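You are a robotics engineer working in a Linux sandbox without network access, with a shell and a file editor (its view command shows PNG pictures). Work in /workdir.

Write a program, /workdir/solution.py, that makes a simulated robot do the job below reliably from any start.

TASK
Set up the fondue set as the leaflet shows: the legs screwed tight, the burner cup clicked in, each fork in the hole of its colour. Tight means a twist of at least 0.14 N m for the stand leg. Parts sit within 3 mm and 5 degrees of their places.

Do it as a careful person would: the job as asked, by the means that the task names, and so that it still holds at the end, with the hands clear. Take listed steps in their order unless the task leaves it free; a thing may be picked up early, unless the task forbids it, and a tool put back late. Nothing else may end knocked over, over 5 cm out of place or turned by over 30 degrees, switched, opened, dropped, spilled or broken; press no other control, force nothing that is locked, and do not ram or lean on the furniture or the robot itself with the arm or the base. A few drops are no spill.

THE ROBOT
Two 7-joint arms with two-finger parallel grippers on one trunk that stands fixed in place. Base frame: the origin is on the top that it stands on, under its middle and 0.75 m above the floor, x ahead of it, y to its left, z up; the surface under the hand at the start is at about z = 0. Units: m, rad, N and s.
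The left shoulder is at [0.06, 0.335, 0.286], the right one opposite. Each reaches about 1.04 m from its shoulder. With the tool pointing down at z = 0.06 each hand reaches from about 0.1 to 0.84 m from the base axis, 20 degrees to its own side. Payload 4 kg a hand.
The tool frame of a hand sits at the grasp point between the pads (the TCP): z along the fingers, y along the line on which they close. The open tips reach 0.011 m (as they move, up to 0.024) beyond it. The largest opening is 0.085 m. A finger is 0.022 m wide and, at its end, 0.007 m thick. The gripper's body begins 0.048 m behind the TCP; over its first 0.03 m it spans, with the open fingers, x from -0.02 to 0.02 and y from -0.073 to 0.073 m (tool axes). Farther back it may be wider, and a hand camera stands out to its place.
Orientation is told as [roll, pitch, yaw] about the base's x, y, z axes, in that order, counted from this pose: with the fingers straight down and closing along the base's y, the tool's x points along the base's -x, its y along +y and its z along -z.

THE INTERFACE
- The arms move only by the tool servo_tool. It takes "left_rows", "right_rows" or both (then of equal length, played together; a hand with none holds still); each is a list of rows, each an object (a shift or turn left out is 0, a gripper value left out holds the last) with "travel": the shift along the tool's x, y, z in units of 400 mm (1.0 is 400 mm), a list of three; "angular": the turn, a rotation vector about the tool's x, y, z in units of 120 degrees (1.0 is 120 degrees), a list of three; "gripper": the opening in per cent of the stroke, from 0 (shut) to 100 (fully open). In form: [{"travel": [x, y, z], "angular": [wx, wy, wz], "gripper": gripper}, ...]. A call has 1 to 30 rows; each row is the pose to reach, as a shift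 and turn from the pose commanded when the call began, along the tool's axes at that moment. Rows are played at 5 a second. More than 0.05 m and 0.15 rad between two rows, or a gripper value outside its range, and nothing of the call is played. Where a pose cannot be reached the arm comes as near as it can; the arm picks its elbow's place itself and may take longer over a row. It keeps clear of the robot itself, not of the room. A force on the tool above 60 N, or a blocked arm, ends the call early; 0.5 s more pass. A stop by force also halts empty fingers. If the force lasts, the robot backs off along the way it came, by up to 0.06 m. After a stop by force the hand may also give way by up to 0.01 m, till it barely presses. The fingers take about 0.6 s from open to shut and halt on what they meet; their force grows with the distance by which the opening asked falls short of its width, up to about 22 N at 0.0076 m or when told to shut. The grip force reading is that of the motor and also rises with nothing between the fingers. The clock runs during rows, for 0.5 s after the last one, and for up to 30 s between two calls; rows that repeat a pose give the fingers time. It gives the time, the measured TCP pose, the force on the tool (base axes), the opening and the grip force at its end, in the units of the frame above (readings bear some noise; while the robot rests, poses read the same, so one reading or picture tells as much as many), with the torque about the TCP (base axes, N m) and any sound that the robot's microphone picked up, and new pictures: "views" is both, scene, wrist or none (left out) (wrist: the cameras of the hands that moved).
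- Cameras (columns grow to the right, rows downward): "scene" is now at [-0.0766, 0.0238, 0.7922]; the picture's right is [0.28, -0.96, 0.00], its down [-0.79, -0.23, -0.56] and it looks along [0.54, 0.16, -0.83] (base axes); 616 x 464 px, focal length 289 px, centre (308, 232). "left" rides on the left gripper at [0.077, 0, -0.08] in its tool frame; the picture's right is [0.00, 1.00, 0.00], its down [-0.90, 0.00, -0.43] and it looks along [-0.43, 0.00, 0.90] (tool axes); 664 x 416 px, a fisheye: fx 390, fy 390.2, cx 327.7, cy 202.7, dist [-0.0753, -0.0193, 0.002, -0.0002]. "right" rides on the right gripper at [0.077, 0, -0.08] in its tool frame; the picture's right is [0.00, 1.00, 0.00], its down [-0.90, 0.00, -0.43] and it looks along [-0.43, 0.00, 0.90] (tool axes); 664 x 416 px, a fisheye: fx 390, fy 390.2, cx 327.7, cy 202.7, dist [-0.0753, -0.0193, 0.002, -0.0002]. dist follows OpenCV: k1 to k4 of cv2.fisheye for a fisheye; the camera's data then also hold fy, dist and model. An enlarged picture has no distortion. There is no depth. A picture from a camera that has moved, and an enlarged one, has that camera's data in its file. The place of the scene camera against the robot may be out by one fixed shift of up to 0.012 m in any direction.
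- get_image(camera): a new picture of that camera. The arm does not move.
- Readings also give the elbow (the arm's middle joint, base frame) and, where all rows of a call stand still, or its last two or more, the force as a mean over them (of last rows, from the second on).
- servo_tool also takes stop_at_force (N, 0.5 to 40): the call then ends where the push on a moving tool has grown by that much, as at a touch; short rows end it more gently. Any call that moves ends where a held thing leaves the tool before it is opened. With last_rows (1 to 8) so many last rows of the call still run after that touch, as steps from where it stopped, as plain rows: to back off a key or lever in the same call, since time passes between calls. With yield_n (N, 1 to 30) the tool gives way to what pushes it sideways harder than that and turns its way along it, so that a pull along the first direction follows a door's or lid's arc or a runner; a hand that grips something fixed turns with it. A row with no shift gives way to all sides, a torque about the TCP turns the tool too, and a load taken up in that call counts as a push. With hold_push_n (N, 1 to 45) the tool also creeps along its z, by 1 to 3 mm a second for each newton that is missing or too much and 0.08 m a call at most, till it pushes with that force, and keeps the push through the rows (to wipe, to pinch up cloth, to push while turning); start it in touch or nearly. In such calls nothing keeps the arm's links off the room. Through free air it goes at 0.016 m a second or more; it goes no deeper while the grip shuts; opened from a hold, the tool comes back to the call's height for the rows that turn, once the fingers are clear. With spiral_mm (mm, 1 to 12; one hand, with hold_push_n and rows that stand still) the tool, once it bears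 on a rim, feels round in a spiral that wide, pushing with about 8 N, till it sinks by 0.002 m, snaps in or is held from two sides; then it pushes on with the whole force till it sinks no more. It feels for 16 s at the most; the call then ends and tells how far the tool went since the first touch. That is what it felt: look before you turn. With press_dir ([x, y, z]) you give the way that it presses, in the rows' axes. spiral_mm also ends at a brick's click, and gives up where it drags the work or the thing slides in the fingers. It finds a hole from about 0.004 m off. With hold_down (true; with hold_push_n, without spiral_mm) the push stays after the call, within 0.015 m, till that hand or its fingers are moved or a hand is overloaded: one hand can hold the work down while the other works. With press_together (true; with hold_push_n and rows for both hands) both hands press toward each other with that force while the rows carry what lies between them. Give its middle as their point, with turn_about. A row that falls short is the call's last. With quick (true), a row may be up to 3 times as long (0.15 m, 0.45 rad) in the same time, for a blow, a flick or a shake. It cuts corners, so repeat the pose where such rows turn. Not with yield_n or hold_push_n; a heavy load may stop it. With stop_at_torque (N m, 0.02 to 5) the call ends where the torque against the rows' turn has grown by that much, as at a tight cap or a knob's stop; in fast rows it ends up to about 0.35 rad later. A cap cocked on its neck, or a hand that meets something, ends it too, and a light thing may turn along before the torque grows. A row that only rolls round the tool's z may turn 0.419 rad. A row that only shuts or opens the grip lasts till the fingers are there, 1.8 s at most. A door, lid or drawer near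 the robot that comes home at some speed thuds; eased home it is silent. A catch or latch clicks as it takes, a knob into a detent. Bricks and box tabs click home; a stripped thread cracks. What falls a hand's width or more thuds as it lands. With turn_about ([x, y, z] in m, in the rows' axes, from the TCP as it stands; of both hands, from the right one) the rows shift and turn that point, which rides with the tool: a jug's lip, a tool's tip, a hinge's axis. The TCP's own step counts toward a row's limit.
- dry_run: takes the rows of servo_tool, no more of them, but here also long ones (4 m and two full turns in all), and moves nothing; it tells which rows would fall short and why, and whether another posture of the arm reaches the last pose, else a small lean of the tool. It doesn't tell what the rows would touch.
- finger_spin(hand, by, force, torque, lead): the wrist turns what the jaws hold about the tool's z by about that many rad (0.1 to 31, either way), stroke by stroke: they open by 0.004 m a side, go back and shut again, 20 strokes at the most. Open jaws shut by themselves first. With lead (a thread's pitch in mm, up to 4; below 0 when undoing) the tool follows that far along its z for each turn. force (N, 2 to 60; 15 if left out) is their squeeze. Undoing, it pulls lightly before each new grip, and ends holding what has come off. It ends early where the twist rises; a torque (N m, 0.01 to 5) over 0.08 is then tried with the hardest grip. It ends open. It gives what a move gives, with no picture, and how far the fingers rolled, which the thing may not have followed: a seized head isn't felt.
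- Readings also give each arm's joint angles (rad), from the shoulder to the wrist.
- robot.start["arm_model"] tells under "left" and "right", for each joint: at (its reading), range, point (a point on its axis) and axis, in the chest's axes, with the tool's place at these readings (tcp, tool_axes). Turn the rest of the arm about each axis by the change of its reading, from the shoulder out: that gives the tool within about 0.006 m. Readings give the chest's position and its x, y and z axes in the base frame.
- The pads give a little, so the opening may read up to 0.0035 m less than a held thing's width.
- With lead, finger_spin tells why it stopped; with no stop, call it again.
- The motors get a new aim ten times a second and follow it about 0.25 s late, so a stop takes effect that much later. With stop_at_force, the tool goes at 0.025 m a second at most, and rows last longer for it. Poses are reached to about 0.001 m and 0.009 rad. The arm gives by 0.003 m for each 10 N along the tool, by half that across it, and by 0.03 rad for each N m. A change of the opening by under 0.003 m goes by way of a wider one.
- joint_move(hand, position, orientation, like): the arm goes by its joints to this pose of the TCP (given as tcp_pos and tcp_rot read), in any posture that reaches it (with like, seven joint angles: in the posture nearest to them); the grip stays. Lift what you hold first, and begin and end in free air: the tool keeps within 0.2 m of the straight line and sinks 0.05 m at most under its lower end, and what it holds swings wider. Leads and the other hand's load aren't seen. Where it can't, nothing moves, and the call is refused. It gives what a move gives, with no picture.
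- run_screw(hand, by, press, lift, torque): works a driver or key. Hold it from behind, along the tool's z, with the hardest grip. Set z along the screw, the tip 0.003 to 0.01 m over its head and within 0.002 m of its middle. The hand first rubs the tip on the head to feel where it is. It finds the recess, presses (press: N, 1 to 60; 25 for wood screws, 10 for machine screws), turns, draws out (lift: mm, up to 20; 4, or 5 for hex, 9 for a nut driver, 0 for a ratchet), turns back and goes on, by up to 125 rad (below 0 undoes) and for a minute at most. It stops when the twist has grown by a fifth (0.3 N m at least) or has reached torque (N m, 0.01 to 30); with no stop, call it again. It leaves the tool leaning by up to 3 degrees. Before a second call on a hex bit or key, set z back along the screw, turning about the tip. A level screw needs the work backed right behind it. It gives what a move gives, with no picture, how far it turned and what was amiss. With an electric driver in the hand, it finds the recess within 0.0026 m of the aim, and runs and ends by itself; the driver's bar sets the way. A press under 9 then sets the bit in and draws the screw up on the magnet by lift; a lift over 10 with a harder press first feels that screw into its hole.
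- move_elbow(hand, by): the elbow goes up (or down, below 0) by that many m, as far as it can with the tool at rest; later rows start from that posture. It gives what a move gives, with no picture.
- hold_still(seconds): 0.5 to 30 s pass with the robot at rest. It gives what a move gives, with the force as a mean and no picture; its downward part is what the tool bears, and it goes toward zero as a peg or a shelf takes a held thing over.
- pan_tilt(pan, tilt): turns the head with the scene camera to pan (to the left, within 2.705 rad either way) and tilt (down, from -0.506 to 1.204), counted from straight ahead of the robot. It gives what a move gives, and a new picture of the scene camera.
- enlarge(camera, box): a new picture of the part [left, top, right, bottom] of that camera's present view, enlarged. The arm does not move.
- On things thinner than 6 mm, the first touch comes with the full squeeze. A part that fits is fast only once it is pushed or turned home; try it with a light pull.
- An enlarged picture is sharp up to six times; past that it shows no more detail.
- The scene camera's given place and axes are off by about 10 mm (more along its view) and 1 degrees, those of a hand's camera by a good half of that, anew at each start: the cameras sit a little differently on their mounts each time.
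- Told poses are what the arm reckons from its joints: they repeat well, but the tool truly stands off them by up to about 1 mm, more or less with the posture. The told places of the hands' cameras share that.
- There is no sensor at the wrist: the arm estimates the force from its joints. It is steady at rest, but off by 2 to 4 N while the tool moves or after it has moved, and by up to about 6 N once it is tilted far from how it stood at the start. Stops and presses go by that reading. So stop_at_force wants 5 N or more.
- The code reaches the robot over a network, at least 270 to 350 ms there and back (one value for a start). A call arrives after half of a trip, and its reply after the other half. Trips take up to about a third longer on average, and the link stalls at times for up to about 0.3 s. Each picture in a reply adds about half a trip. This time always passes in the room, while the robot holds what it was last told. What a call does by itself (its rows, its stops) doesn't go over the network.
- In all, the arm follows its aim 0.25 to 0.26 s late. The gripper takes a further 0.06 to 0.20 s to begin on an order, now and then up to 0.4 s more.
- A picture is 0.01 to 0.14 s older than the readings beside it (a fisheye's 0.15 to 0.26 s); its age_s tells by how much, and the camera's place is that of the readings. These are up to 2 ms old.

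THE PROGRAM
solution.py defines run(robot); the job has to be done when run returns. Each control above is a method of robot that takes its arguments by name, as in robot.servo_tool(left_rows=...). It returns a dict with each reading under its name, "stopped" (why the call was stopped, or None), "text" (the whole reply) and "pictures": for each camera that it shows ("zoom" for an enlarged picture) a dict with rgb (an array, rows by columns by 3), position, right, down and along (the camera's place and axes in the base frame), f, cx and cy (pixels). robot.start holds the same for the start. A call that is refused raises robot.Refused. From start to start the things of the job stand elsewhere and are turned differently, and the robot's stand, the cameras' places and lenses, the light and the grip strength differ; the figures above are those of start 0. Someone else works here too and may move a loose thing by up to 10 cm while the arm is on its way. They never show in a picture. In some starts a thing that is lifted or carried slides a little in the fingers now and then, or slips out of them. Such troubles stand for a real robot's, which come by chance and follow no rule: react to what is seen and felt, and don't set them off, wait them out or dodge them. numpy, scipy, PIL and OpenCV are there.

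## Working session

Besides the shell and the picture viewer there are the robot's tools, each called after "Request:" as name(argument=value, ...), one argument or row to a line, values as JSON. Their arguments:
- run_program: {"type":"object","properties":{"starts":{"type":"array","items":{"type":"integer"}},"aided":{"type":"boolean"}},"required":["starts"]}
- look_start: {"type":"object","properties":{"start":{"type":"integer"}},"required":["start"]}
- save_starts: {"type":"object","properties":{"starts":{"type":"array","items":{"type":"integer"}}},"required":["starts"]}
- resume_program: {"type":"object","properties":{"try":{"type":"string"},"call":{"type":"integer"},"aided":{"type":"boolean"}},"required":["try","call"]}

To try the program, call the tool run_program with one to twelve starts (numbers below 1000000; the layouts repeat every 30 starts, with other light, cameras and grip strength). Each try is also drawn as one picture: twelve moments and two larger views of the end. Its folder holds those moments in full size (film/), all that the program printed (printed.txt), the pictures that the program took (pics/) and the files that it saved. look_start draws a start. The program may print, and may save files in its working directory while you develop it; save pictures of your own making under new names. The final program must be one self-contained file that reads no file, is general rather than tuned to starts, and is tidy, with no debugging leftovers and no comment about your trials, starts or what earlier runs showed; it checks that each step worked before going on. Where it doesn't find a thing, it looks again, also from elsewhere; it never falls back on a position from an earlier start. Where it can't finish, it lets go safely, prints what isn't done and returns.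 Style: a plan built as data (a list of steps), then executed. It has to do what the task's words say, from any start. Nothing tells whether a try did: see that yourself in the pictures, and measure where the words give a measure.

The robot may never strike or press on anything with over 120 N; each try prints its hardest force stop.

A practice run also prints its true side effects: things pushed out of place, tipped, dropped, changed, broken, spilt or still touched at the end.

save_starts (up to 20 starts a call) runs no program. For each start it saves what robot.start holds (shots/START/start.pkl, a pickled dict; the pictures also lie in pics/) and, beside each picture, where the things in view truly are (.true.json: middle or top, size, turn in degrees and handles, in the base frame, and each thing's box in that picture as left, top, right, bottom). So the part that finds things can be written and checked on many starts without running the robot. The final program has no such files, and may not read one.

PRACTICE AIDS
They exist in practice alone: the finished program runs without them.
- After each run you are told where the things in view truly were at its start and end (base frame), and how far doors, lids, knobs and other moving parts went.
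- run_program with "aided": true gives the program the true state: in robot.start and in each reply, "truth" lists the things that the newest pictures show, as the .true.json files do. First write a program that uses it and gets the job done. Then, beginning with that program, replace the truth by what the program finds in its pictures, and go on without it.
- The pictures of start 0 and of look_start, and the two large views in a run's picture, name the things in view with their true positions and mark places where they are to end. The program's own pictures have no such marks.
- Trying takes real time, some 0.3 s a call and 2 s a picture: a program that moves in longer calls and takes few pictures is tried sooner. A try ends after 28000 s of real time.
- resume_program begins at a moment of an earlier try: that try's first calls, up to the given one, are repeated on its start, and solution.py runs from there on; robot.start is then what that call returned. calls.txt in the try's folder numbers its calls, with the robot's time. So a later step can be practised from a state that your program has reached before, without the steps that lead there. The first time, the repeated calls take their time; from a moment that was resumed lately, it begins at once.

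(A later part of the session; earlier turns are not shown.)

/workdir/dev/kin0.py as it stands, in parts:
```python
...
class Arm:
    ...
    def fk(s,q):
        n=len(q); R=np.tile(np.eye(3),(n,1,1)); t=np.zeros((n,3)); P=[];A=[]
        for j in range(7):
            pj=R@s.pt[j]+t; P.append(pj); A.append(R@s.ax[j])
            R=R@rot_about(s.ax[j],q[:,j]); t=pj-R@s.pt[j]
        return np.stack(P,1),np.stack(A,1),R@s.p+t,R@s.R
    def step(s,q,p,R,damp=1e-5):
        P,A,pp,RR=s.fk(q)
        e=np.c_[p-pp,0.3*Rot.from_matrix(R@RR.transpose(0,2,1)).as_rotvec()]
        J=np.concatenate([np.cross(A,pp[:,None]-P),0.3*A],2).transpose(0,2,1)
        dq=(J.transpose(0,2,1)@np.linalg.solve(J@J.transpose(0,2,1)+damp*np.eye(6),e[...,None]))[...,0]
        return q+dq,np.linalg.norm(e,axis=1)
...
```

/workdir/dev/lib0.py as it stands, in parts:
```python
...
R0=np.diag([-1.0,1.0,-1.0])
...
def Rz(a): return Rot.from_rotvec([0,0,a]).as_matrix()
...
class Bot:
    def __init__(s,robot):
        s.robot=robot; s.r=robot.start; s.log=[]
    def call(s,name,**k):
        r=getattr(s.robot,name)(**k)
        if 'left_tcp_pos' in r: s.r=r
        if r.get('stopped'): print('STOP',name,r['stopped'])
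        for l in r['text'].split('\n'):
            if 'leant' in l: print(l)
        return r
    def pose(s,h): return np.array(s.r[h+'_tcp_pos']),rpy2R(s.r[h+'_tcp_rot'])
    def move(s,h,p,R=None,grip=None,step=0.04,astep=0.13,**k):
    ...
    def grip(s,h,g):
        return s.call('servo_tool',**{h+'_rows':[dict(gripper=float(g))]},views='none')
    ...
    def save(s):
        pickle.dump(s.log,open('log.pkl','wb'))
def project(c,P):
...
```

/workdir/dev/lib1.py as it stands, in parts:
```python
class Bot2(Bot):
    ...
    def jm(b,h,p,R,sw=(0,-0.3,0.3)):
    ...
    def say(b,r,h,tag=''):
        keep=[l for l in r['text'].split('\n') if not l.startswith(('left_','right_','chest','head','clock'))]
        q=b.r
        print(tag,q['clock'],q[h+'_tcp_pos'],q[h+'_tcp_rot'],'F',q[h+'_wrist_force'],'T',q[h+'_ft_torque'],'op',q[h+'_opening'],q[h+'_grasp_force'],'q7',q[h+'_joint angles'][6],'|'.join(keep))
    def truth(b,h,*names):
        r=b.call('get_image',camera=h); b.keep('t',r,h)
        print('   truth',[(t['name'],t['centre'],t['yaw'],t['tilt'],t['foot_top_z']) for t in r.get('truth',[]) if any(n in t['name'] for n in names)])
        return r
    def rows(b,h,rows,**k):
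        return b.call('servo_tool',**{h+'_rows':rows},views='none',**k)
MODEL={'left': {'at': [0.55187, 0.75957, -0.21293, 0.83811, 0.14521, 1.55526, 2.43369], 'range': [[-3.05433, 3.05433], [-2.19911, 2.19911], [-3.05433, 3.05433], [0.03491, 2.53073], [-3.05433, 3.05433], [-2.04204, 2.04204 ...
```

Request:
run_program(
  starts=[3],
  aided=true,
)

```text
start 3: the program ran to its end; ended at 167 s after 23 calls; force stops 0; side effects: none; picture: runs/008_start3/film.png
truly, at the start (base frame, m): red fondue fork middle [0.448, -0.504, 0.022], turned -89.0 degrees; yellow fondue fork middle [0.446, -0.408, 0.022], turned -89.0 degrees; green fondue fork middle [0.449, -0.568, 0.022], turned -89.0 degrees; blue fondue fork middle [0.447, -0.472, 0.022], turned -89.0 degrees; white fondue fork middle [0.447, -0.44, 0.022], turned -89.0 degrees; purple fondue fork middle [0.448, -0.536, 0.022], turned -89.0 degrees; fuel tin middle [0.19, -0.364, 0.019], turned -53.0 degrees; burner damper middle [0.43, -0.709, 0.009], turned -1.0 degrees; pot ring middle [0.287, 0.062, 0.008], turned -85.0 degrees; fondue pot middle [0.456, 0.081, 0.031], turned 82.0 degrees; dip crock middle [0.208, 0.238, 0.029], turned 23.0 degrees; fondue lid middle [0.12, -0.528, 0.019], turned 34.0 degrees; stand leg middle [0.137, 0.001, 0.047], turned 54.0 degrees; stand leg middle [0.172, -0.127, 0.047], turned 77.0 degrees; stand leg middle [0.204, -0.231, 0.047], turned -90.0 degrees; burner cup middle [0.283, -0.427, 0.012], turned 39.0 degrees
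truly, at the end (base frame, m): red fondue fork middle [0.448, -0.504, 0.022], turned -89.0 degrees; yellow fondue fork middle [0.446, -0.408, 0.022], turned -89.0 degrees; green fondue fork middle [0.449, -0.568, 0.022], turned -89.0 degrees; blue fondue fork middle [0.447, -0.472, 0.022], turned -89.0 degrees; white fondue fork middle [0.447, -0.44, 0.022], turned -89.0 degrees; purple fondue fork middle [0.448, -0.536, 0.022], turned -89.0 degrees; fuel tin middle [0.19, -0.364, 0.019], turned -53.0 degrees; burner damper middle [0.43, -0.709, 0.009], turned -1.0 degrees; pot ring middle [0.287, 0.062, 0.008], turned -85.0 degrees; fondue pot middle [0.456, 0.081, 0.031], turned 82.0 degrees; dip crock middle [0.208, 0.238, 0.029], turned 23.0 degrees; stand leg middle [0.357, -0.096, 0.065], turned 63.0 degrees; stand leg middle [0.172, -0.127, 0.047], turned 77.0 degrees; stand leg middle [0.204, -0.231, 0.047], turned -90.0 degrees; burner cup middle [0.283, -0.427, 0.012], turned 39.0 degrees; fondue base middle [0.395, -0.203, 0.064], turned -90.0 degrees
se now lies on the row's line, as far along as the tool got
   truth [('stand leg', [0.357, -0.095, 0.069], 55.0, 0, [0.022, 0.115]), ('stand leg', [0.172, -0.127, 0.047], 77.0, 0, [0.0, 0.093]), ('stand leg', [0.204, -0.231, 0.047], -90.0, 0, [0.0, 0.093])]
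STOP servo_tool stopped in row 5 (right hand): it sank and bears again, or is held from two sides; the commanded pose is now the measured one
spiral 35.8 [0.3568, -0.0944, 0.084] [-0.002, 0.009, 1.569] F [1.0, 1.1, 0.1] T [-0.11, -0.03, -0.08] op 0.0155 33.1 q7 -2.224 right joints allow a turn about the tool's z of: [1.92, -6.283]|the right tool went since the first touch: [-0.0001, 0.0004, -0.0001]|stopped in row 5 (right hand): it sank and bears again, or is held from two sides; the commanded pose is now the measured one
   truth [('stand leg', [0.357, -0.095, 0.069], 55.0, 0, [0.022, 0.115]), ('stand leg', [0.172, -0.127, 0.047], 77.0, 0, [0.0, 0.093]), ('stand leg', [0.204, -0.231, 0.047], -90.0, 0, [0.0, 0.093])]
real 60.57331323623657 35.8
spin 93.7 [0.3567, -0.0958, 0.083] [0.006, 0.012, 2.129] F [-0.4, -0.8, -1.3] T [0.36, -0.12, 0.01] op 0.0248 0.1 q7 -1.415 fingers rolled: 12.008|strokes: 6
real 119.49690866470337 93.7
   truth [('stand leg', [0.357, -0.096, 0.067], 87.0, 0, [0.02, 0.113]), ('stand leg', [0.172, -0.127, 0.047], 77.0, 0, [0.0, 0.093]), ('stand leg', [0.204, -0.231, 0.047], -90.0, 0, [0.0, 0.093]), ('fondue base', [0.395, -0.203, 0.064], -90.0, 0, [0.0, 0.128])]
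spin 151.0 [0.3568, -0.0957, 0.0822] [0.007, 0.011, 2.698] F [-0.2, 0.7, -0.1] T [-0.03, -0.12, 0.07] op 0.0248 0.0 q7 -0.97 fingers rolled: 12.008|strokes: 6
real 164.64376282691956 151.0
   truth [('stand leg', [0.357, -0.096, 0.065], 121.0, 0, [0.018, 0.111]), ('stand leg', [0.172, -0.127, 0.047], 77.0, 0, [0.0, 0.093]), ('stand leg', [0.204, -0.231, 0.047], -90.0, 0, [0.0, 0.093]), ('fondue base', [0.395, -0.203, 0.064], -90.0, 0, [0.0, 0.128])]
STOP finger_spin the twist at the wrist rose to the torque asked for
spin 166.4 [0.3581, -0.097, 0.0821] [0.003, 0.016, 2.458] F [-1.1, -1.3, 1.6] T [0.38, -0.26, 0.04] op 0.0248 0.0 q7 -1.155 fingers rolled: 0.925|strokes: 2|stopped: the twist at the wrist rose to the torque asked for
real 177.85923552513123 166.4
   truth [('stand leg', [0.357, -0.096, 0.065], 63.0, 0, [0.018, 0.111]), ('stand leg', [0.172, -0.127, 0.047], 77.0, 0, [0.0, 0.093]), ('stand leg', [0.204, -0.231, 0.047], -90.0, 0, [0.0, 0.093]), ('fondue base', [0.395, -0.203, 0.064], -90.0, 0, [0.0, 0.128])]
```

```bash
cd /workdir; cat runs/008_start3/printed.txt | head -14
```

```text
real 11.007858753204346 10.6
grip 15.9 [0.1375, 0.0011, 0.062] [0.0, 0.0, 1.571] F [0.1, -0.8, 1.3] T [0.26, -0.08, -0.01] op 0.0155 32.9 q7 -2.738 right joints allow a turn about the tool's z of: [1.047, -6.283]
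lift 18.2 [0.1376, 0.0012, 0.1607] [-0.002, 0.0, 1.571] F [1.0, -0.4, -2.8] T [0.07, 0.05, 0.01] op 0.0155 33.1 q7 -2.817 right joints allow a turn about the tool's z of: [1.047, -6.283]
hover 24.2 [0.3578, -0.0956, 0.0999] [0.0, 0.0, 1.571] F [0.4, -0.8, -0.1] T [0.22, 0.05, -0.13] op 0.0155 32.9 q7 -2.217 right joints allow a turn about the tool's z of: [1.92, -6.283]
real 31.71630597114563 24.2
real 37.03777742385864 24.2
STOP servo_tool stopped in row 11 (right hand): the force on the tool changed by as much as was asked; the commanded pose now lies on the row's line, as far along as the tool got
down 28.2 [0.3569, -0.0948, 0.0841] [0.001, 0.0, 1.571] F [0.9, 0.7, 1.3] T [-0.04, -0.06, 0.01] op 0.0155 32.6 q7 -2.215 right joints allow a turn about the tool's z of: [1.92, -6.283]|stopped in row 11 (right hand): the force on the tool changed by as much as was asked; the commanded pose now lies on the row's line, as far along as the tool got
   truth [('stand leg', [0.357, -0.095, 0.069], 55.0, 0, [0.022, 0.115]), ('stand leg', [0.172, -0.127, 0.047], 77.0, 0, [0.0, 0.093]), ('stand leg', [0.204, -0.231, 0.047], -90.0, 0, [0.0, 0.093])]
STOP servo_tool stopped in row 5 (right hand): it sank and bears again, or is held from two sides; the commanded pose is now the measured one
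spiral 35.8 [0.3568, -0.0944, 0.084] [-0.002, 0.009, 1.569] F [1.0, 1.1, 0.1] T [-0.11, -0.03, -0.08] op 0.0155 33.1 q7 -2.224 right joints allow a turn about the tool's z of: [1.92, -6.283]|the right tool went since the first touch: [-0.0001, 0.0004, -0.0001]|stopped in row 5 (right hand): it sank and bears again, or is held from two sides; the commanded pose is now the measured one
   truth [('stand leg', [0.357, -0.095, 0.069], 55.0, 0, [0.022, 0.115]), ('stand leg', [0.172, -0.127, 0.047], 77.0, 0, [0.0, 0.093]), ('stand leg', [0.204, -0.231, 0.047], -90.0, 0, [0.0, 0.093])]
real 60.57331323623657 35.8
spin 93.7 [0.3567, -0.0958, 0.083] [0.006, 0.012, 2.129] F [-0.4, -0.8, -1.3] T [0.36, -0.12, 0.01] op 0.0248 0.1 q7 -1.415 fingers rolled: 12.008|strokes: 6
```

```bash
cd /workdir
cat > dev/e4.py <<'EOF'
def run(robot):
    b=Bot2(robot); h='right'
    p,R=b.pose(h)
    Y=Rz(2.6)@R0
    b.move(h,[0.3568,-0.0955,0.08],Y)
    b.say(b.call('hold_still',seconds=0.6),h,'open')
    b.say(b.grip(h,0),h,'grip')
    b.say(b.call('hold_still',seconds=0.6),h,'shut')
    b.truth(h,'leg','base')
    for i,a in enumerate((0.03,0.03,0.03,0.03,0.06,0.1,0.2,0.4,0.8)):
        n=max(1,int(a/0.05))
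        b.say(b.rows(h,[dict(angular=[0,0,a*(k+1)/n/2.0944]) for k in range(n)]+[dict(angular=[0,0,a/2.0944])]*3),h,'turn')
        if i in (3,5,7,8): b.truth(h,'leg','base')
    b.say(b.grip(h,35),h,'open')
    b.say(b.call('hold_still',seconds=0.6),h,'open')
EOF
sed -i "s/if any(n in t\['name'\] for n in names)\])/if any(n in t['name'] for n in names) and (t['centre'][0]>0.3 or t['foot_top_z'][0]>0.003)])/" dev/lib1.py
cat dev/lib0.py dev/kin0.py dev/lib1.py dev/e4.py > solution.py; tail -3 runs/008_start3/calls.txt
```

```text
21 151.3 s get_image
22 166.4 s finger_spin
23 166.9 s get_image
```

Request:
resume_program(
  try="008_start3",
  call=23,
  aided=true,
)

```text
start 3: the program ran to its end; ended at 199 s after 20 calls; force stops 0; side effects: none; picture: runs/009_start3/film.png
truly, at the start (base frame, m): red fondue fork middle [0.448, -0.504, 0.022], turned -89.0 degrees; yellow fondue fork middle [0.446, -0.408, 0.022], turned -89.0 degrees; green fondue fork middle [0.449, -0.568, 0.022], turned -89.0 degrees; blue fondue fork middle [0.447, -0.472, 0.022], turned -89.0 degrees; white fondue fork middle [0.447, -0.44, 0.022], turned -89.0 degrees; purple fondue fork middle [0.448, -0.536, 0.022], turned -89.0 degrees; fuel tin middle [0.19, -0.364, 0.019], turned -53.0 degrees; burner damper middle [0.43, -0.709, 0.009], turned -1.0 degrees; pot ring middle [0.287, 0.062, 0.008], turned -85.0 degrees; fondue pot middle [0.456, 0.081, 0.031], turned 82.0 degrees; dip crock middle [0.208, 0.238, 0.029], turned 23.0 degrees; fondue lid middle [0.12, -0.528, 0.019], turned 34.0 degrees; stand leg middle [0.137, 0.001, 0.047], turned 54.0 degrees; stand leg middle [0.172, -0.127, 0.047], turned 77.0 degrees; stand leg middle [0.204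, -0.231, 0.047], turned -90.0 degrees; burner cup middle [0.283, -0.427, 0.012], turned 39.0 degrees
truly, at the end (base frame, m): red fondue fork middle [0.448, -0.504, 0.022], turned -89.0 degrees; yellow fondue fork middle [0.446, -0.408, 0.022], turned -89.0 degrees; green fondue fork middle [0.449, -0.568, 0.022], turned -89.0 degrees; blue fondue fork middle [0.447, -0.472, 0.022], turned -89.0 degrees; white fondue fork middle [0.447, -0.44, 0.022], turned -89.0 degrees; purple fondue fork middle [0.448, -0.536, 0.022], turned -89.0 degrees; fuel tin middle [0.19, -0.364, 0.019], turned -53.0 degrees; burner damper middle [0.43, -0.709, 0.009], turned -1.0 degrees; pot ring middle [0.287, 0.062, 0.008], turned -85.0 degrees; fondue pot middle [0.456, 0.081, 0.031], turned 82.0 degrees; dip crock middle [0.208, 0.238, 0.029], turned 23.0 degrees; stand leg middle [0.357, -0.095, 0.065], turned 55.0 degrees; stand leg middle [0.172, -0.127, 0.047], turned 77.0 degrees; stand leg middle [0.204, -0.231, 0.047], turned -90.0 degrees; burner cup middle [0.283, -0.427, 0.012], turned 39.0 degrees; fondue base middle [0.395, -0.203, 0.064], turned -90.0 degrees
 2.58] F [-1.7, -0.5, 1.6] T [0.27, -0.26, -0.04] op 0.016 32.7 q7 -1.047 right joints allow a turn about the tool's z of: [2.967, -5.411]
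turn 176.5 [0.3564, -0.0957, 0.0802] [0.0, 0.0, 2.548] F [-3.5, 0.1, 1.9] T [0.36, -0.33, 0.01] op 0.016 32.9 q7 -1.068 right joints allow a turn about the tool's z of: [2.967, -5.411]
turn 178.2 [0.3567, -0.0958, 0.0802] [0.002, -0.002, 2.518] F [-3.6, -0.1, 1.8] T [0.33, -0.22, -0.09] op 0.0155 32.5 q7 -1.089 right joints allow a turn about the tool's z of: [2.967, -5.411]
turn 179.8 [0.3569, -0.096, 0.0802] [0.002, -0.002, 2.485] F [-1.3, -1.8, 1.0] T [0.45, -0.35, -0.02] op 0.0155 33.1 q7 -1.114 right joints allow a turn about the tool's z of: [2.793, -5.585]
   truth [('stand leg', [0.357, -0.095, 0.065], 63.0, 0, [0.018, 0.111]), ('fondue base', [0.395, -0.203, 0.064], -90.0, 0, [0.0, 0.128])]
turn 182.1 [0.3571, -0.0962, 0.0802] [0.002, 0.0, 2.43] F [0.7, -2.3, 1.3] T [0.29, -0.33, 0.07] op 0.0155 32.4 q7 -1.155 right joints allow a turn about the tool's z of: [2.793, -5.585]
turn 184.1 [0.3571, -0.0962, 0.0802] [0.002, 0.0, 2.334] F [-0.6, -0.6, 1.4] T [0.12, -0.31, 0.1] op 0.0155 32.3 q7 -1.229 right joints allow a turn about the tool's z of: [2.793, -5.76]
   truth [('stand leg', [0.357, -0.095, 0.065], 57.0, 0, [0.018, 0.111]), ('fondue base', [0.395, -0.203, 0.064], -90.0, 0, [0.0, 0.128])]
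turn 186.8 [0.3566, -0.0955, 0.0802] [0.002, -0.002, 2.129] F [-2.9, 1.1, 1.7] T [0.2, -0.13, 0.29] op 0.016 33.0 q7 -1.382 right joints allow a turn about the tool's z of: [2.443, -5.934]
turn 189.9 [0.3568, -0.0952, 0.08] [0.0, 0.0, 1.73] F [-3.0, 0.0, 0.8] T [0.28, -0.35, 0.09] op 0.016 32.8 q7 -1.689 right joints allow a turn about the tool's z of: [2.094, -6.283]
   truth [('stand leg', [0.357, -0.095, 0.065], 55.0, 0, [0.018, 0.111]), ('fondue base', [0.395, -0.203, 0.064], -90.0, 0, [0.0, 0.128])]
turn 195.2 [0.3571, -0.0956, 0.08] [0.0, -0.005, 0.929] F [-0.8, 2.2, -0.4] T [0.15, -0.43, 0.13] op 0.016 32.8 q7 -2.302 right joints allow a turn about the tool's z of: [1.396, -6.283]
   truth [('stand leg', [0.357, -0.095, 0.065], 55.0, 0, [0.018, 0.111]), ('fondue base', [0.395, -0.203, 0.064], -90.0, 0, [0.0, 0.128])]
open 197.0 [0.3571, -0.0957, 0.08] [0.0, -0.005, 0.92] F [-1.4, 0.1, -0.5] T [0.18, -0.43, 0.0] op 0.03 0.1 q7 -2.309 right joints allow a turn about the tool's z of: [1.396, -6.283]
open 198.4 [0.3571, -0.0956, 0.08] [0.0, -0.005, 0.92] F [-1.6, 0.2, -0.4] T [0.15, -0.46, 0.01] op 0.03 0.0 q7 -2.309
```

```bash
cd /workdir; cat runs/009*/printed.txt | sed 's/right joints allow[^|]*//' | head -12
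```

```text
open 169.8 [0.3568, -0.0957, 0.0802] [-0.002, 0.002, 2.606] F [-0.9, -0.8, 1.8] T [0.19, -0.3, -0.14] op 0.0248 0.0 q7 -1.026 
grip 171.2 [0.3567, -0.0959, 0.0802] [0.0, 0.002, 2.606] F [-1.4, -1.5, 2.0] T [0.13, -0.37, -0.14] op 0.016 32.9 q7 -1.026 
shut 172.7 [0.3567, -0.0959, 0.0802] [0.0, 0.002, 2.606] F [-1.5, -1.6, 1.9] T [0.13, -0.34, -0.14] op 0.016 32.3 q7 -1.026 
   truth [('stand leg', [0.357, -0.095, 0.065], 63.0, 0, [0.018, 0.111]), ('fondue base', [0.395, -0.203, 0.064], -90.0, 0, [0.0, 0.128])]
turn 174.9 [0.3565, -0.0958, 0.0802] [0.0, 0.002, 2.58] F [-1.7, -0.5, 1.6] T [0.27, -0.26, -0.04] op 0.016 32.7 q7 -1.047 
turn 176.5 [0.3564, -0.0957, 0.0802] [0.0, 0.0, 2.548] F [-3.5, 0.1, 1.9] T [0.36, -0.33, 0.01] op 0.016 32.9 q7 -1.068 
turn 178.2 [0.3567, -0.0958, 0.0802] [0.002, -0.002, 2.518] F [-3.6, -0.1, 1.8] T [0.33, -0.22, -0.09] op 0.0155 32.5 q7 -1.089 
turn 179.8 [0.3569, -0.096, 0.0802] [0.002, -0.002, 2.485] F [-1.3, -1.8, 1.0] T [0.45, -0.35, -0.02] op 0.0155 33.1 q7 -1.114 
   truth [('stand leg', [0.357, -0.095, 0.065], 63.0, 0, [0.018, 0.111]), ('fondue base', [0.395, -0.203, 0.064], -90.0, 0, [0.0, 0.128])]
turn 182.1 [0.3571, -0.0962, 0.0802] [0.002, 0.0, 2.43] F [0.7, -2.3, 1.3] T [0.29, -0.33, 0.07] op 0.0155 32.4 q7 -1.155 
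turn 184.1 [0.3571, -0.0962, 0.0802] [0.002, 0.0, 2.334] F [-0.6, -0.6, 1.4] T [0.12, -0.31, 0.1] op 0.0155 32.3 q7 -1.229 
   truth [('stand leg', [0.357, -0.095, 0.065], 57.0, 0, [0.018, 0.111]), ('fondue base', [0.395, -0.203, 0.064], -90.0, 0, [0.0, 0.128])]
```

```bash
cd /workdir
python3 - <<'EOF'
s=open('/workdir/dev/lib0.py').read()
s=s.replace("s.robot=robot; s.r=robot.start; s.log=[]","s.robot=robot; s.r=robot.start; s.log=[]; s.calls=[]")
s=s.replace("        if 'left_tcp_pos' in r: s.r=r\n","        slim=lambda d:{a:v for a,v in d.items() if a not in('pictures','arm_model','truth')}\n        s.calls.append((name,k,slim(s.r),slim(r)))\n        if 'left_tcp_pos' in r: s.r=r\n")
s=s.replace("pickle.dump(s.log,open('log.pkl','wb'))","pickle.dump(s.log,open('log.pkl','wb')); pickle.dump(s.calls,open('calls.pkl','wb'))")
s=s.replace("        if r.get('stopped'): print('STOP',name,r['stopped'])\n","")
open('/workdir/dev/lib0.py','w').write(s)
s=open('/workdir/dev/lib1.py').read()
s=s.replace("if not l.startswith(('left_','right_','chest','head','clock'))]","if not l.startswith(('left_','right_','chest','head','clock')) and 'joints allow' not in l]")
s=s.replace("'|'.join(keep))","'el',q[h+'_elbow'],'|'.join(k[:90] for k in keep))")
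open('/workdir/dev/lib1.py','w').write(s)
EOF
cat > dev/e5.py <<'EOF'
B=np.array([0.3943,-0.1604,0])
def screw(b,h,n=6,a=4.1):
    for i in range(n):
        m=int(np.ceil(a/0.41))
        row=lambda k,**g:dict(angular=[0,0,a*k/m/2.0944],travel=[0,0,0.001*a*k/m/6.283/0.4],**g)
        b.say(b.rows(h,[dict(gripper=0)]+[row(k) for k in range(1,m+1)]+[row(m)]*3),h,' fwd')
        if i<n-1: b.rows(h,[dict(gripper=30)]+[dict(angular=[0,0,-a*k/m/2.0944]) for k in range(1,m+1)])
    b.grip(h,40)
def carry(b,h,src,zg,Ys,dst,z1,Yd,opening,zs=0.2):
    b.grip(h,opening)
    b.jm(h,np.array(src)+[0,0,zs],Ys)
    b.move(h,np.array(src)+[0,0,zg+0.02],Ys,step=0.025); b.move(h,np.array(src)+[0,0,zg],Ys,step=0.01)
    b.say(b.grip(h,0),h,'grip')
    b.move(h,np.array(src)+[0,0,zs],Ys,step=0.02)
    b.jm(h,np.array(dst)+[0,0,zs],Yd)
    b.move(h,np.array(dst)+[0,0,z1+0.003],Yd,step=0.02); b.say(b.move(h,np.array(dst)+[0,0,z1],Yd),h,'hover')
def down(b,h,dz,f=6):
    p,R=b.pose(h); b.say(b.move(h,p-[0,0,dz],R,step=0.002,stop_at_force=f),h,'down')
def up(b,h,z=0.22):
    p,R=b.pose(h); b.move(h,[p[0],p[1],z],R,step=0.025)
def run(robot):
    b=Bot2(robot); h='right'
    up(b,h)
    Y=Rz(4.5)@R0
    stud=B+[0.075,0,0]
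    carry(b,h,[0.172,-0.127,0],0.062,Rz(2.5)@R0,stud,0.10,Y,50)
    down(b,h,0.025); screw(b,h,7); b.truth(h,'leg','base'); up(b,h)
    b.jm(h,[0.36,-0.5,0.28],Rz(0.8)@R0)
    h='left'; stud=B+[-0.0375,-0.06495,0]
    carry(b,h,[0.204,-0.231,0],0.062,Rz(-1.2)@R0,stud+[0.0015,0,0],0.10,Rz(-1.0)@R0,50)
    down(b,h,0.025); b.truth(h,'leg','base')
    b.say(b.rows(h,[{}]*5,hold_push_n=8,spiral_mm=3),h,'spiral')
    screw(b,h,7); b.truth(h,'leg','base'); up(b,h)
    b.jm(h,[0.4,0.2,0.28],Rz(-0.8)@R0)
    b.save()
EOF
cat dev/lib0.py dev/kin0.py dev/lib1.py dev/e5.py > solution.py; tail -1 runs/009_start3/calls.txt
```

```text
43 198.4 s hold_still
```

Request:
resume_program(
  try="008_start3",
  call=23,
  aided=true,
)

```text
start 3: the program ran to its end; ended at 374 s after 57 calls; force stops 0; side effects: none; picture: runs/010_start3/film.png
truly, at the start (base frame, m): red fondue fork middle [0.448, -0.504, 0.022], turned -89.0 degrees; yellow fondue fork middle [0.446, -0.408, 0.022], turned -89.0 degrees; green fondue fork middle [0.449, -0.568, 0.022], turned -89.0 degrees; blue fondue fork middle [0.447, -0.472, 0.022], turned -89.0 degrees; white fondue fork middle [0.447, -0.44, 0.022], turned -89.0 degrees; purple fondue fork middle [0.448, -0.536, 0.022], turned -89.0 degrees; fuel tin middle [0.19, -0.364, 0.019], turned -53.0 degrees; burner damper middle [0.43, -0.709, 0.009], turned -1.0 degrees; pot ring middle [0.287, 0.062, 0.008], turned -85.0 degrees; fondue pot middle [0.456, 0.081, 0.031], turned 82.0 degrees; dip crock middle [0.208, 0.238, 0.029], turned 23.0 degrees; fondue lid middle [0.12, -0.528, 0.019], turned 34.0 degrees; stand leg middle [0.137, 0.001, 0.047], turned 54.0 degrees; stand leg middle [0.172, -0.127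, 0.047], turned 77.0 degrees; stand leg middle [0.204, -0.231, 0.047], turned -90.0 degrees; burner cup middle [0.283, -0.427, 0.012], turned 39.0 degrees
truly, at the end (base frame, m): red fondue fork middle [0.448, -0.504, 0.022], turned -89.0 degrees; yellow fondue fork middle [0.446, -0.408, 0.022], turned -89.0 degrees; green fondue fork middle [0.449, -0.568, 0.022], turned -89.0 degrees; blue fondue fork middle [0.447, -0.472, 0.022], turned -89.0 degrees; white fondue fork middle [0.447, -0.44, 0.022], turned -89.0 degrees; purple fondue fork middle [0.448, -0.536, 0.022], turned -89.0 degrees; fuel tin middle [0.19, -0.364, 0.019], turned -53.0 degrees; burner damper middle [0.43, -0.709, 0.009], turned -1.0 degrees; pot ring middle [0.287, 0.062, 0.008], turned -85.0 degrees; fondue pot middle [0.456, 0.081, 0.031], turned 82.0 degrees; dip crock middle [0.208, 0.238, 0.029], turned 23.0 degrees; fondue lid middle [0.12, -0.528, 0.019], turned 34.0 degrees; stand leg middle [0.361, -0.094, 0.065], turned 63.0 degrees; stand leg middle [0.474, -0.158, 0.065], turned -169.0 degrees; stand leg middle [0.361, -0.224, 0.065], turned -73.0 degrees; burner cup middle [0.283, -0.427, 0.012], turned 39.0 degrees
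001, -1.201] F [-1.5, 0.6, -0.9] T [-0.12, -0.09, 0.06] op 0.016 32.0 q7 2.878 el [0.1849, 0.0271, 0.5501] 
hover 278.4 [0.3579, -0.2255, 0.1002] [-0.009, 0.0, -1.002] F [0.0, -0.6, -0.7] T [-0.07, 0.11, 0.01] op 0.016 33.6 q7 2.892 el [0.2749, 0.0569, 0.523] 
down 281.3 [0.3573, -0.2255, 0.0848] [-0.007, 0.001, -1.002] F [-3.1, 2.5, 1.2] T [-0.14, -0.05, 0.2] op 0.016 32.9 q7 2.885 el [0.277, 0.053, 0.5161] stopped in row 10 (left hand): the force on the tool changed by as much as was asked; the 
   truth [('stand leg', [0.357, -0.096, 0.065], 63.0, 0, [0.018, 0.111]), ('stand leg', [0.47, -0.16, 0.065], -169.0, 0, [0.018, 0.111]), ('stand leg', [0.358, -0.226, 0.069], -78.0, 0, [0.022, 0.115]), ('fondue base', [0.395, -0.203, 0.064], -90.0, 0, [0.0, 0.128])]
spiral 290.0 [0.355, -0.2243, 0.0845] [0.002, -0.019, -1.005] F [-5.6, 3.9, 0.9] T [-0.11, -0.21, -0.01] op 0.016 32.5 q7 2.866 el [0.275, 0.057, 0.5228] the left tool went since the first touch: [-0.0021, 0.0014, -0.0001]|stopped in row 5 (left hand): it sank and bears again, or is held from two sides; the comm
 fwd 293.6 [0.3552, -0.2242, 0.0844] [0.009, -0.012, -1.633] F [-4.8, 3.2, 1.1] T [0.11, 0.31, -0.02] op 0.016 32.7 q7 3.06 el [0.3991, 0.0869, 0.344] left hand out of reach, approached as far as the arm can: row 3 (row 3: joint 7 at its end
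 fwd 303.7 [0.3566, -0.224, 0.0835] [0.002, -0.019, -1.639] F [-5.4, 2.3, -0.6] T [0.17, 0.23, 0.02] op 0.0155 32.7 q7 3.072 el [0.3999, 0.09, 0.348] 
 fwd 313.6 [0.3565, -0.2253, 0.0832] [0.007, -0.026, -1.637] F [-2.7, -3.8, 0.8] T [-0.16, 0.22, 0.1] op 0.016 33.0 q7 3.063 el [0.401, 0.091, 0.3479] 
 fwd 323.3 [0.3567, -0.2254, 0.0823] [0.007, -0.021, -1.634] F [-2.2, -2.7, 1.0] T [-0.12, 0.29, 0.04] op 0.016 32.8 q7 3.061 el [0.4, 0.09, 0.3469] 
 fwd 333.0 [0.3565, -0.2252, 0.0812] [0.007, -0.021, -1.634] F [0.3, 0.0, -0.2] T [-0.04, 0.42, 0.05] op 0.016 32.7 q7 3.061 el [0.4, 0.0898, 0.3481] 
 fwd 342.5 [0.3566, -0.2252, 0.0805] [0.009, -0.019, -1.632] F [-1.2, 0.0, -1.2] T [0.0, 0.18, 0.03] op 0.016 33.0 q7 3.061 el [0.4001, 0.0902, 0.3491] 
 fwd 352.3 [0.3568, -0.224, 0.0801] [0.005, -0.017, -1.632] F [-3.6, 3.1, -0.3] T [0.04, 0.24, 0.21] op 0.016 32.8 q7 3.063 el [0.4, 0.09, 0.3479] 
   truth [('stand leg', [0.357, -0.095, 0.065], 63.0, 0, [0.018, 0.111]), ('stand leg', [0.47, -0.16, 0.065], -169.0, 0, [0.018, 0.111]), ('stand leg', [0.358, -0.225, 0.065], -73.0, 0, [0.018, 0.111]), ('fondue base', [0.395, -0.202, 0.064], -90.0, 0, [0.0, 0.128])]
```

```bash
cd /workdir; cat runs/010*/printed.txt | head -16
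```

```text
grip 177.9 [0.172, -0.1267, 0.0621] [-0.002, 0.002, 2.5] F [0.1, -0.7, 1.4] T [0.31, -0.16, -0.05] op 0.016 32.9 q7 -1.731 el [0.1411, -0.1969, 0.6769] 
hover 192.0 [0.4704, -0.1609, 0.0999] [-0.002, 0.0, -1.787] F [-0.2, 1.2, -0.9] T [-0.14, -0.12, -0.03] op 0.016 32.7 q7 0.955 el [0.2749, -0.2511, 0.639] 
down 195.0 [0.4695, -0.1605, 0.0841] [0.0, 0.003, -1.785] F [-1.6, 0.9, 0.3] T [0.02, -0.36, -0.03] op 0.016 33.1 q7 0.976 el [0.283, -0.2439, 0.6332] stopped in row 11 (right hand): the force on the tool changed by as much as was asked; the
 fwd 200.0 [0.4691, -0.1602, 0.0839] [0.0, -0.002, 0.396] F [-3.7, -0.8, -1.4] T [0.23, -0.2, 0.05] op 0.016 33.1 q7 -2.154 el [0.218, 0.0041, 0.487] 
 fwd 209.2 [0.4695, -0.1601, 0.0832] [0.0, -0.007, 0.393] F [-3.5, -3.5, 1.7] T [0.49, -0.17, -0.01] op 0.0155 33.0 q7 -2.258 el [0.2198, -0.0329, 0.538] 
 fwd 218.1 [0.4703, -0.1605, 0.082] [0.0, -0.005, 0.394] F [1.5, -2.7, 1.2] T [0.23, -0.17, -0.13] op 0.016 32.2 q7 -2.272 el [0.222, -0.04, 0.544] 
 fwd 227.4 [0.4693, -0.1607, 0.0815] [0.0, -0.007, 0.394] F [-1.1, -1.7, 0.3] T [0.22, -0.07, -0.02] op 0.016 33.0 q7 -2.285 el [0.222, -0.0451, 0.5501] 
 fwd 236.2 [0.4692, -0.1607, 0.0815] [0.002, -0.005, 0.393] F [-1.1, -1.1, 2.5] T [0.16, 0.06, -0.05] op 0.016 32.4 q7 -2.258 el [0.2211, -0.0359, 0.5401] 
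 fwd 245.0 [0.4696, -0.1604, 0.0804] [0.002, -0.007, 0.396] F [-1.5, -1.4, 3.3] T [0.17, -0.26, -0.01] op 0.016 32.3 q7 -2.258 el [0.222, -0.0371, 0.5409] 
 fwd 254.3 [0.4695, -0.1603, 0.0805] [0.0, -0.005, 0.398] F [-2.5, -2.7, 2.3] T [0.18, -0.25, 0.0] op 0.0155 32.5 q7 -2.29 el [0.2229, -0.0471, 0.5512] 
   truth [('stand leg', [0.357, -0.095, 0.065], 63.0, 0, [0.018, 0.111]), ('stand leg', [0.47, -0.16, 0.065], -169.0, 0, [0.018, 0.111]), ('fondue base', [0.395, -0.203, 0.064], -90.0, 0, [0.0, 0.128])]
grip 271.4 [0.2046, -0.2308, 0.0626] [-0.002, 0.001, -1.201] F [-1.5, 0.6, -0.9] T [-0.12, -0.09, 0.06] op 0.016 32.0 q7 2.878 el [0.1849, 0.0271, 0.5501] 
hover 278.4 [0.3579, -0.2255, 0.1002] [-0.009, 0.0, -1.002] F [0.0, -0.6, -0.7] T [-0.07, 0.11, 0.01] op 0.016 33.6 q7 2.892 el [0.2749, 0.0569, 0.523] 
down 281.3 [0.3573, -0.2255, 0.0848] [-0.007, 0.001, -1.002] F [-3.1, 2.5, 1.2] T [-0.14, -0.05, 0.2] op 0.016 32.9 q7 2.885 el [0.277, 0.053, 0.5161] stopped in row 10 (left hand): the force on the tool changed by as much as was asked; the 
   truth [('stand leg', [0.357, -0.096, 0.065], 63.0, 0, [0.018, 0.111]), ('stand leg', [0.47, -0.16, 0.065], -169.0, 0, [0.018, 0.111]), ('stand leg', [0.358, -0.226, 0.069], -78.0, 0, [0.022, 0.115]), ('fondue base', [0.395, -0.203, 0.064], -90.0, 0, [0.0, 0.128])]
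spiral 290.0 [0.355, -0.2243, 0.0845] [0.002, -0.019, -1.005] F [-5.6, 3.9, 0.9] T [-0.11, -0.21, -0.01] op 0.016 32.5 q7 2.866 el [0.275, 0.057, 0.5228] the left tool went since the first touch: [-0.0021, 0.0014, -0.0001]|stopped in row 5 (left hand): it sank and bears again, or is held from two sides; the comm
```

```bash
cd /workdir/dev; cat > c1.py <<'EOF'
exec(open('lib0.py').read()+open('kin0.py').read()+open('lib1.py').read())
np.set_printoptions(precision=3,suppress=True,linewidth=200)
C=pickle.load(open('../runs/010_start3/calls.pkl','rb'))
for n,k,a,r in C[-4:]:
    print(n,r['clock'],r['left_tcp_pos'],r['left_tcp_rot'],r['left_opening'],r['left_joint angles'],r['left_elbow'],[l for l in r['text'].split('\n') if not l.startswith(('left_','right_','chest','head','clock'))])
arms={h:Arm(MODEL[h],np.array([0,0,0.2858])) for h in ('left','right')}
for n,k,a,r in C:
    if n!='servo_tool': continue
    h='left' if 'left_rows' in k else 'right'; A=arms[h]
    q=np.array([a[h+'_joint angles']]); _,_,p0,Ra=A.fk(q); p0=p0[0];Ra=Ra[0]; q0=q[0].copy()
    if r['stopped'] or 'out of reach' in r['text']: continue
    last=np.zeros(6)
    for row in k[h+'_rows']:
        cur=np.r_[np.array(row.get('travel',[0,0,0]))*.4,np.array(row.get('angular',[0,0,0]))*2.0944]
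        for f in np.linspace(0,1,6)[1:]:
            x=last+f*(cur-last)
            for _ in range(2): q,e=A.step(q,p0+Ra@x[:3],Ra@Rot.from_rotvec(x[3:]).as_matrix())
        last=cur
    q1=np.array(r[h+'_joint angles'])
    if np.abs(q1-q0).max()>0.15: print(h,len(k[h+'_rows']),'dq',q1-q0,'pred',q[0]-q0,'elbow err',A.fk(q)[0][0,3]-r[h+'_elbow'])
EOF
python3 c1.py | cut -c1-260
```

```text
servo_tool 354.1 [0.3569, -0.224, 0.0802] [0.003, -0.017, -1.632] 0.034 [0.642, 1.435, -1.62, 1.059, 1.48, 1.662, 3.065] [0.4001, 0.0901, 0.3488] ["left joints allow a turn about the tool's z of: [0.0, -6.283]"]Traceback (most recent call last):
  File "/workdir/dev/c1.py", line 5, in <module>
    print(n,r['clock'],r['left_tcp_pos'],r['left_tcp_rot'],r['left_opening'],r['left_joint angles'],r['left_elbow'],[l for l in r['text'].split('\n') if not l.startswith(('left_','right_','chest','head','clock'))])
            ~^^^^^^^^^
KeyError: 'clock'
```

```bash
cd /workdir/dev; sed -i 's/for n,k,a,r in C\[-4:\]:/for n,k,a,r in C[-2:]:/' c1.py; python3 c1.py | cut -c1-260
```

```text
servo_tool 355.8 [0.3578, -0.2243, 0.1039] [0.012, -0.021, -1.632] 0.034 [0.656, 1.45, -1.738, 1.044, 1.562, 1.758, 3.065] [0.3981, 0.0861, 0.343] ['left hand out of reach, approached as far as the arm can: row 2 (row 2: joint 7 at its end (1 is at the shoulde
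joint_move 374.2 [0.3997, 0.1999, 0.2796] [0.002, 0.005, -0.803] 0.034 [-0.367, 0.286, -0.934, 1.742, 0.244, 1.241, -2.967] [0.163, 0.3781, 0.691] []
right 6 dq [ 0.064 -0.249  0.063 -0.194  0.12   0.433 -0.107] pred [ 0.07  -0.248  0.068 -0.195  0.118  0.434 -0.103] elbow err [-0.     0.001 -0.   ]
right 5 dq [-0.056  0.342 -0.064  0.211  0.026 -0.55  -0.031] pred [-0.008  0.339 -0.008  0.212 -0.026 -0.548  0.025] elbow err [-0.006  0.002  0.001]
right 7 dq [-0.019 -0.407 -0.017 -0.245 -0.02   0.66   0.021] pred [-0.019 -0.411 -0.014 -0.24  -0.023  0.652  0.027] elbow err [-0.001 -0.001  0.   ]
right 5 dq [-0.005  0.145 -0.011  0.131  0.013 -0.275  0.   ] pred [ 0.001  0.145  0.     0.132  0.002 -0.277  0.002] elbow err [-0.001  0.002  0.   ]
right 14 dq [ 0.768  0.454  1.398  0.031 -1.099  0.578 -3.13 ] pred [ 0.663  0.24   1.081  0.027 -0.88   0.315 -3.302] elbow err [ 0.007 -0.062  0.075]
right 11 dq [-1.393 -0.166 -2.446 -0.054  2.023 -0.274  2.323] pred [-0.432 -0.418 -0.903 -0.016  0.683 -0.521  3.51 ] elbow err [-0.12   0.247  0.067]
right 14 dq [ 1.339  0.023  2.249  0.056 -1.894  0.092 -2.427] pred [ 0.634 -0.287  1.062  0.026 -0.933 -0.311 -3.281] elbow err [ 0.062 -0.209  0.094]
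right 11 dq [-1.362  0.012 -2.304 -0.051  1.946 -0.056  2.384] pred [-0.595 -0.31  -1.031 -0.023  0.825 -0.399  3.36 ] elbow err [-0.107  0.205  0.088]
right 14 dq [ 1.348 -0.028  2.273  0.049 -1.925  0.032 -2.398] pred [ 0.603 -0.319  1.04   0.024 -0.914 -0.355 -3.304] elbow err [ 0.065 -0.214  0.088]
right 11 dq [-1.341  0.016 -2.252 -0.047  1.911 -0.051  2.415] pred [-0.613 -0.292 -1.044 -0.024  0.845 -0.378  3.341] elbow err [-0.102  0.196  0.083]
right 14 dq [ 1.33  -0.033  2.224  0.053 -1.894  0.026 -2.428] pred [ 0.615 -0.307  1.048  0.025 -0.927 -0.341 -3.29 ] elbow err [ 0.064 -0.204  0.082]
right 11 dq [-1.319  0.022 -2.203 -0.055  1.878 -0.04   2.437] pred [-0.63  -0.276 -1.055 -0.024  0.862 -0.361  3.322] elbow err [-0.097  0.185  0.081]
right 14 dq [ 1.337  0.007  2.25   0.055 -1.913  0.079 -2.41 ] pred [ 0.625 -0.296  1.054  0.025 -0.936 -0.326 -3.281] elbow err [ 0.063 -0.209  0.091]
right 11 dq [-1.341 -0.005 -2.251 -0.053  1.915 -0.079  2.406] pred [-0.601 -0.304 -1.034 -0.023  0.832 -0.395  3.352] elbow err [-0.101  0.197  0.08 ]
right 14 dq [ 1.337  0.002  2.241  0.053 -1.911  0.07  -2.406] pred [ 0.625 -0.297  1.054  0.025 -0.937 -0.328 -3.279] elbow err [ 0.063 -0.208  0.09 ]
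right 11 dq [-1.345  0.021 -2.276 -0.053  1.944 -0.044  2.378] pred [-0.606 -0.299 -1.037 -0.023  0.841 -0.39   3.345] elbow err [-0.105  0.2    0.088]
right 14 dq [ 1.326 -0.053  2.225  0.051 -1.906  0.005 -2.41 ] pred [ 0.604 -0.316  1.038  0.024 -0.921 -0.356 -3.299] elbow err [ 0.065 -0.205  0.08 ]
right 6 dq [ 0.098 -0.204  0.182 -0.184  0.261  0.274 -0.19 ] pred [ 0.102 -0.193  0.196 -0.185  0.25   0.284 -0.182] elbow err [ 0.001  0.004 -0.003]
left 5 dq [-0.087  0.143 -0.171  0.149  0.166 -0.271 -0.117] pred [ 0.003  0.127  0.006  0.156  0.009 -0.282 -0.007] elbow err [-0.028 -0.006  0.005]
left 7 dq [ 0.    -0.157 -0.026 -0.166 -0.03   0.314  0.024] pred [-0.003 -0.153 -0.027 -0.171 -0.036  0.32   0.029] elbow err [ 0.001 -0.    -0.001]
left 5 dq [-0.012  0.077  0.009  0.168  0.038 -0.237 -0.04 ] pred [-0.011  0.077  0.016  0.164  0.025 -0.236 -0.032] elbow err [-0.    -0.001  0.   ]
left 11 dq [ 0.834 -0.339  2.676  0.054 -2.417 -0.373 -2.976] pred [-0.004 -0.079  0.165 -0.001 -0.149 -0.104 -4.082] elbow err [ 0.294  0.138 -0.093]
left 14 dq [-0.841  0.33  -2.657 -0.056  2.393  0.353  2.988] pred [-0.324 -0.164 -0.834 -0.019  0.741 -0.228  3.703] elbow err [-0.199 -0.071  0.184]
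left 11 dq [ 0.85  -0.319  2.686  0.059 -2.425 -0.339 -2.969] pred [-0.001 -0.097  0.204 -0.001 -0.184 -0.127 -4.073] elbow err [ 0.295  0.143 -0.077]
left 14 dq [-0.852  0.319 -2.686 -0.05   2.43   0.332  2.96 ] pred [-0.312 -0.173 -0.817 -0.018  0.724 -0.24   3.718] elbow err [-0.206 -0.076  0.183]
left 11 dq [ 0.854 -0.317  2.684  0.045 -2.421 -0.332 -2.965] pred [-0.001 -0.094  0.196 -0.001 -0.177 -0.123 -4.075] elbow err [ 0.297  0.144 -0.077]
left 14 dq [-0.852  0.319 -2.682 -0.049  2.422  0.335  2.963] pred [-0.312 -0.172 -0.82  -0.018  0.728 -0.236  3.715] elbow err [-0.205 -0.076  0.183]
left 11 dq [ 0.852 -0.316  2.689  0.054 -2.436 -0.335 -2.958] pred [-0.001 -0.093  0.194 -0.001 -0.175 -0.122 -4.075] elbow err [ 0.297  0.144 -0.077]
left 14 dq [-0.852  0.312 -2.68  -0.052  2.43   0.328  2.958] pred [-0.309 -0.174 -0.814 -0.018  0.723 -0.242  3.719] elbow err [-0.206 -0.076  0.181]
left 11 dq [ 0.853 -0.314  2.68   0.054 -2.428 -0.332 -2.956] pred [ 0.    -0.097  0.204 -0.001 -0.184 -0.128 -4.073] elbow err [ 0.296  0.144 -0.074]
left 14 dq [-0.853  0.313 -2.673 -0.056  2.424  0.329  2.956] pred [-0.311 -0.175 -0.816 -0.018  0.726 -0.242  3.717] elbow err [-0.206 -0.076  0.181]
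left 11 dq [ 0.855 -0.308  2.68   0.056 -2.431 -0.325 -2.956] pred [ 0.001 -0.1    0.21  -0.    -0.189 -0.131 -4.071] elbow err [ 0.296  0.144 -0.071]
left 14 dq [-0.855  0.309 -2.682 -0.058  2.429  0.328  2.958] pred [-0.308 -0.177 -0.812 -0.018  0.722 -0.244  3.72 ] elbow err [-0.208 -0.077  0.181]
```

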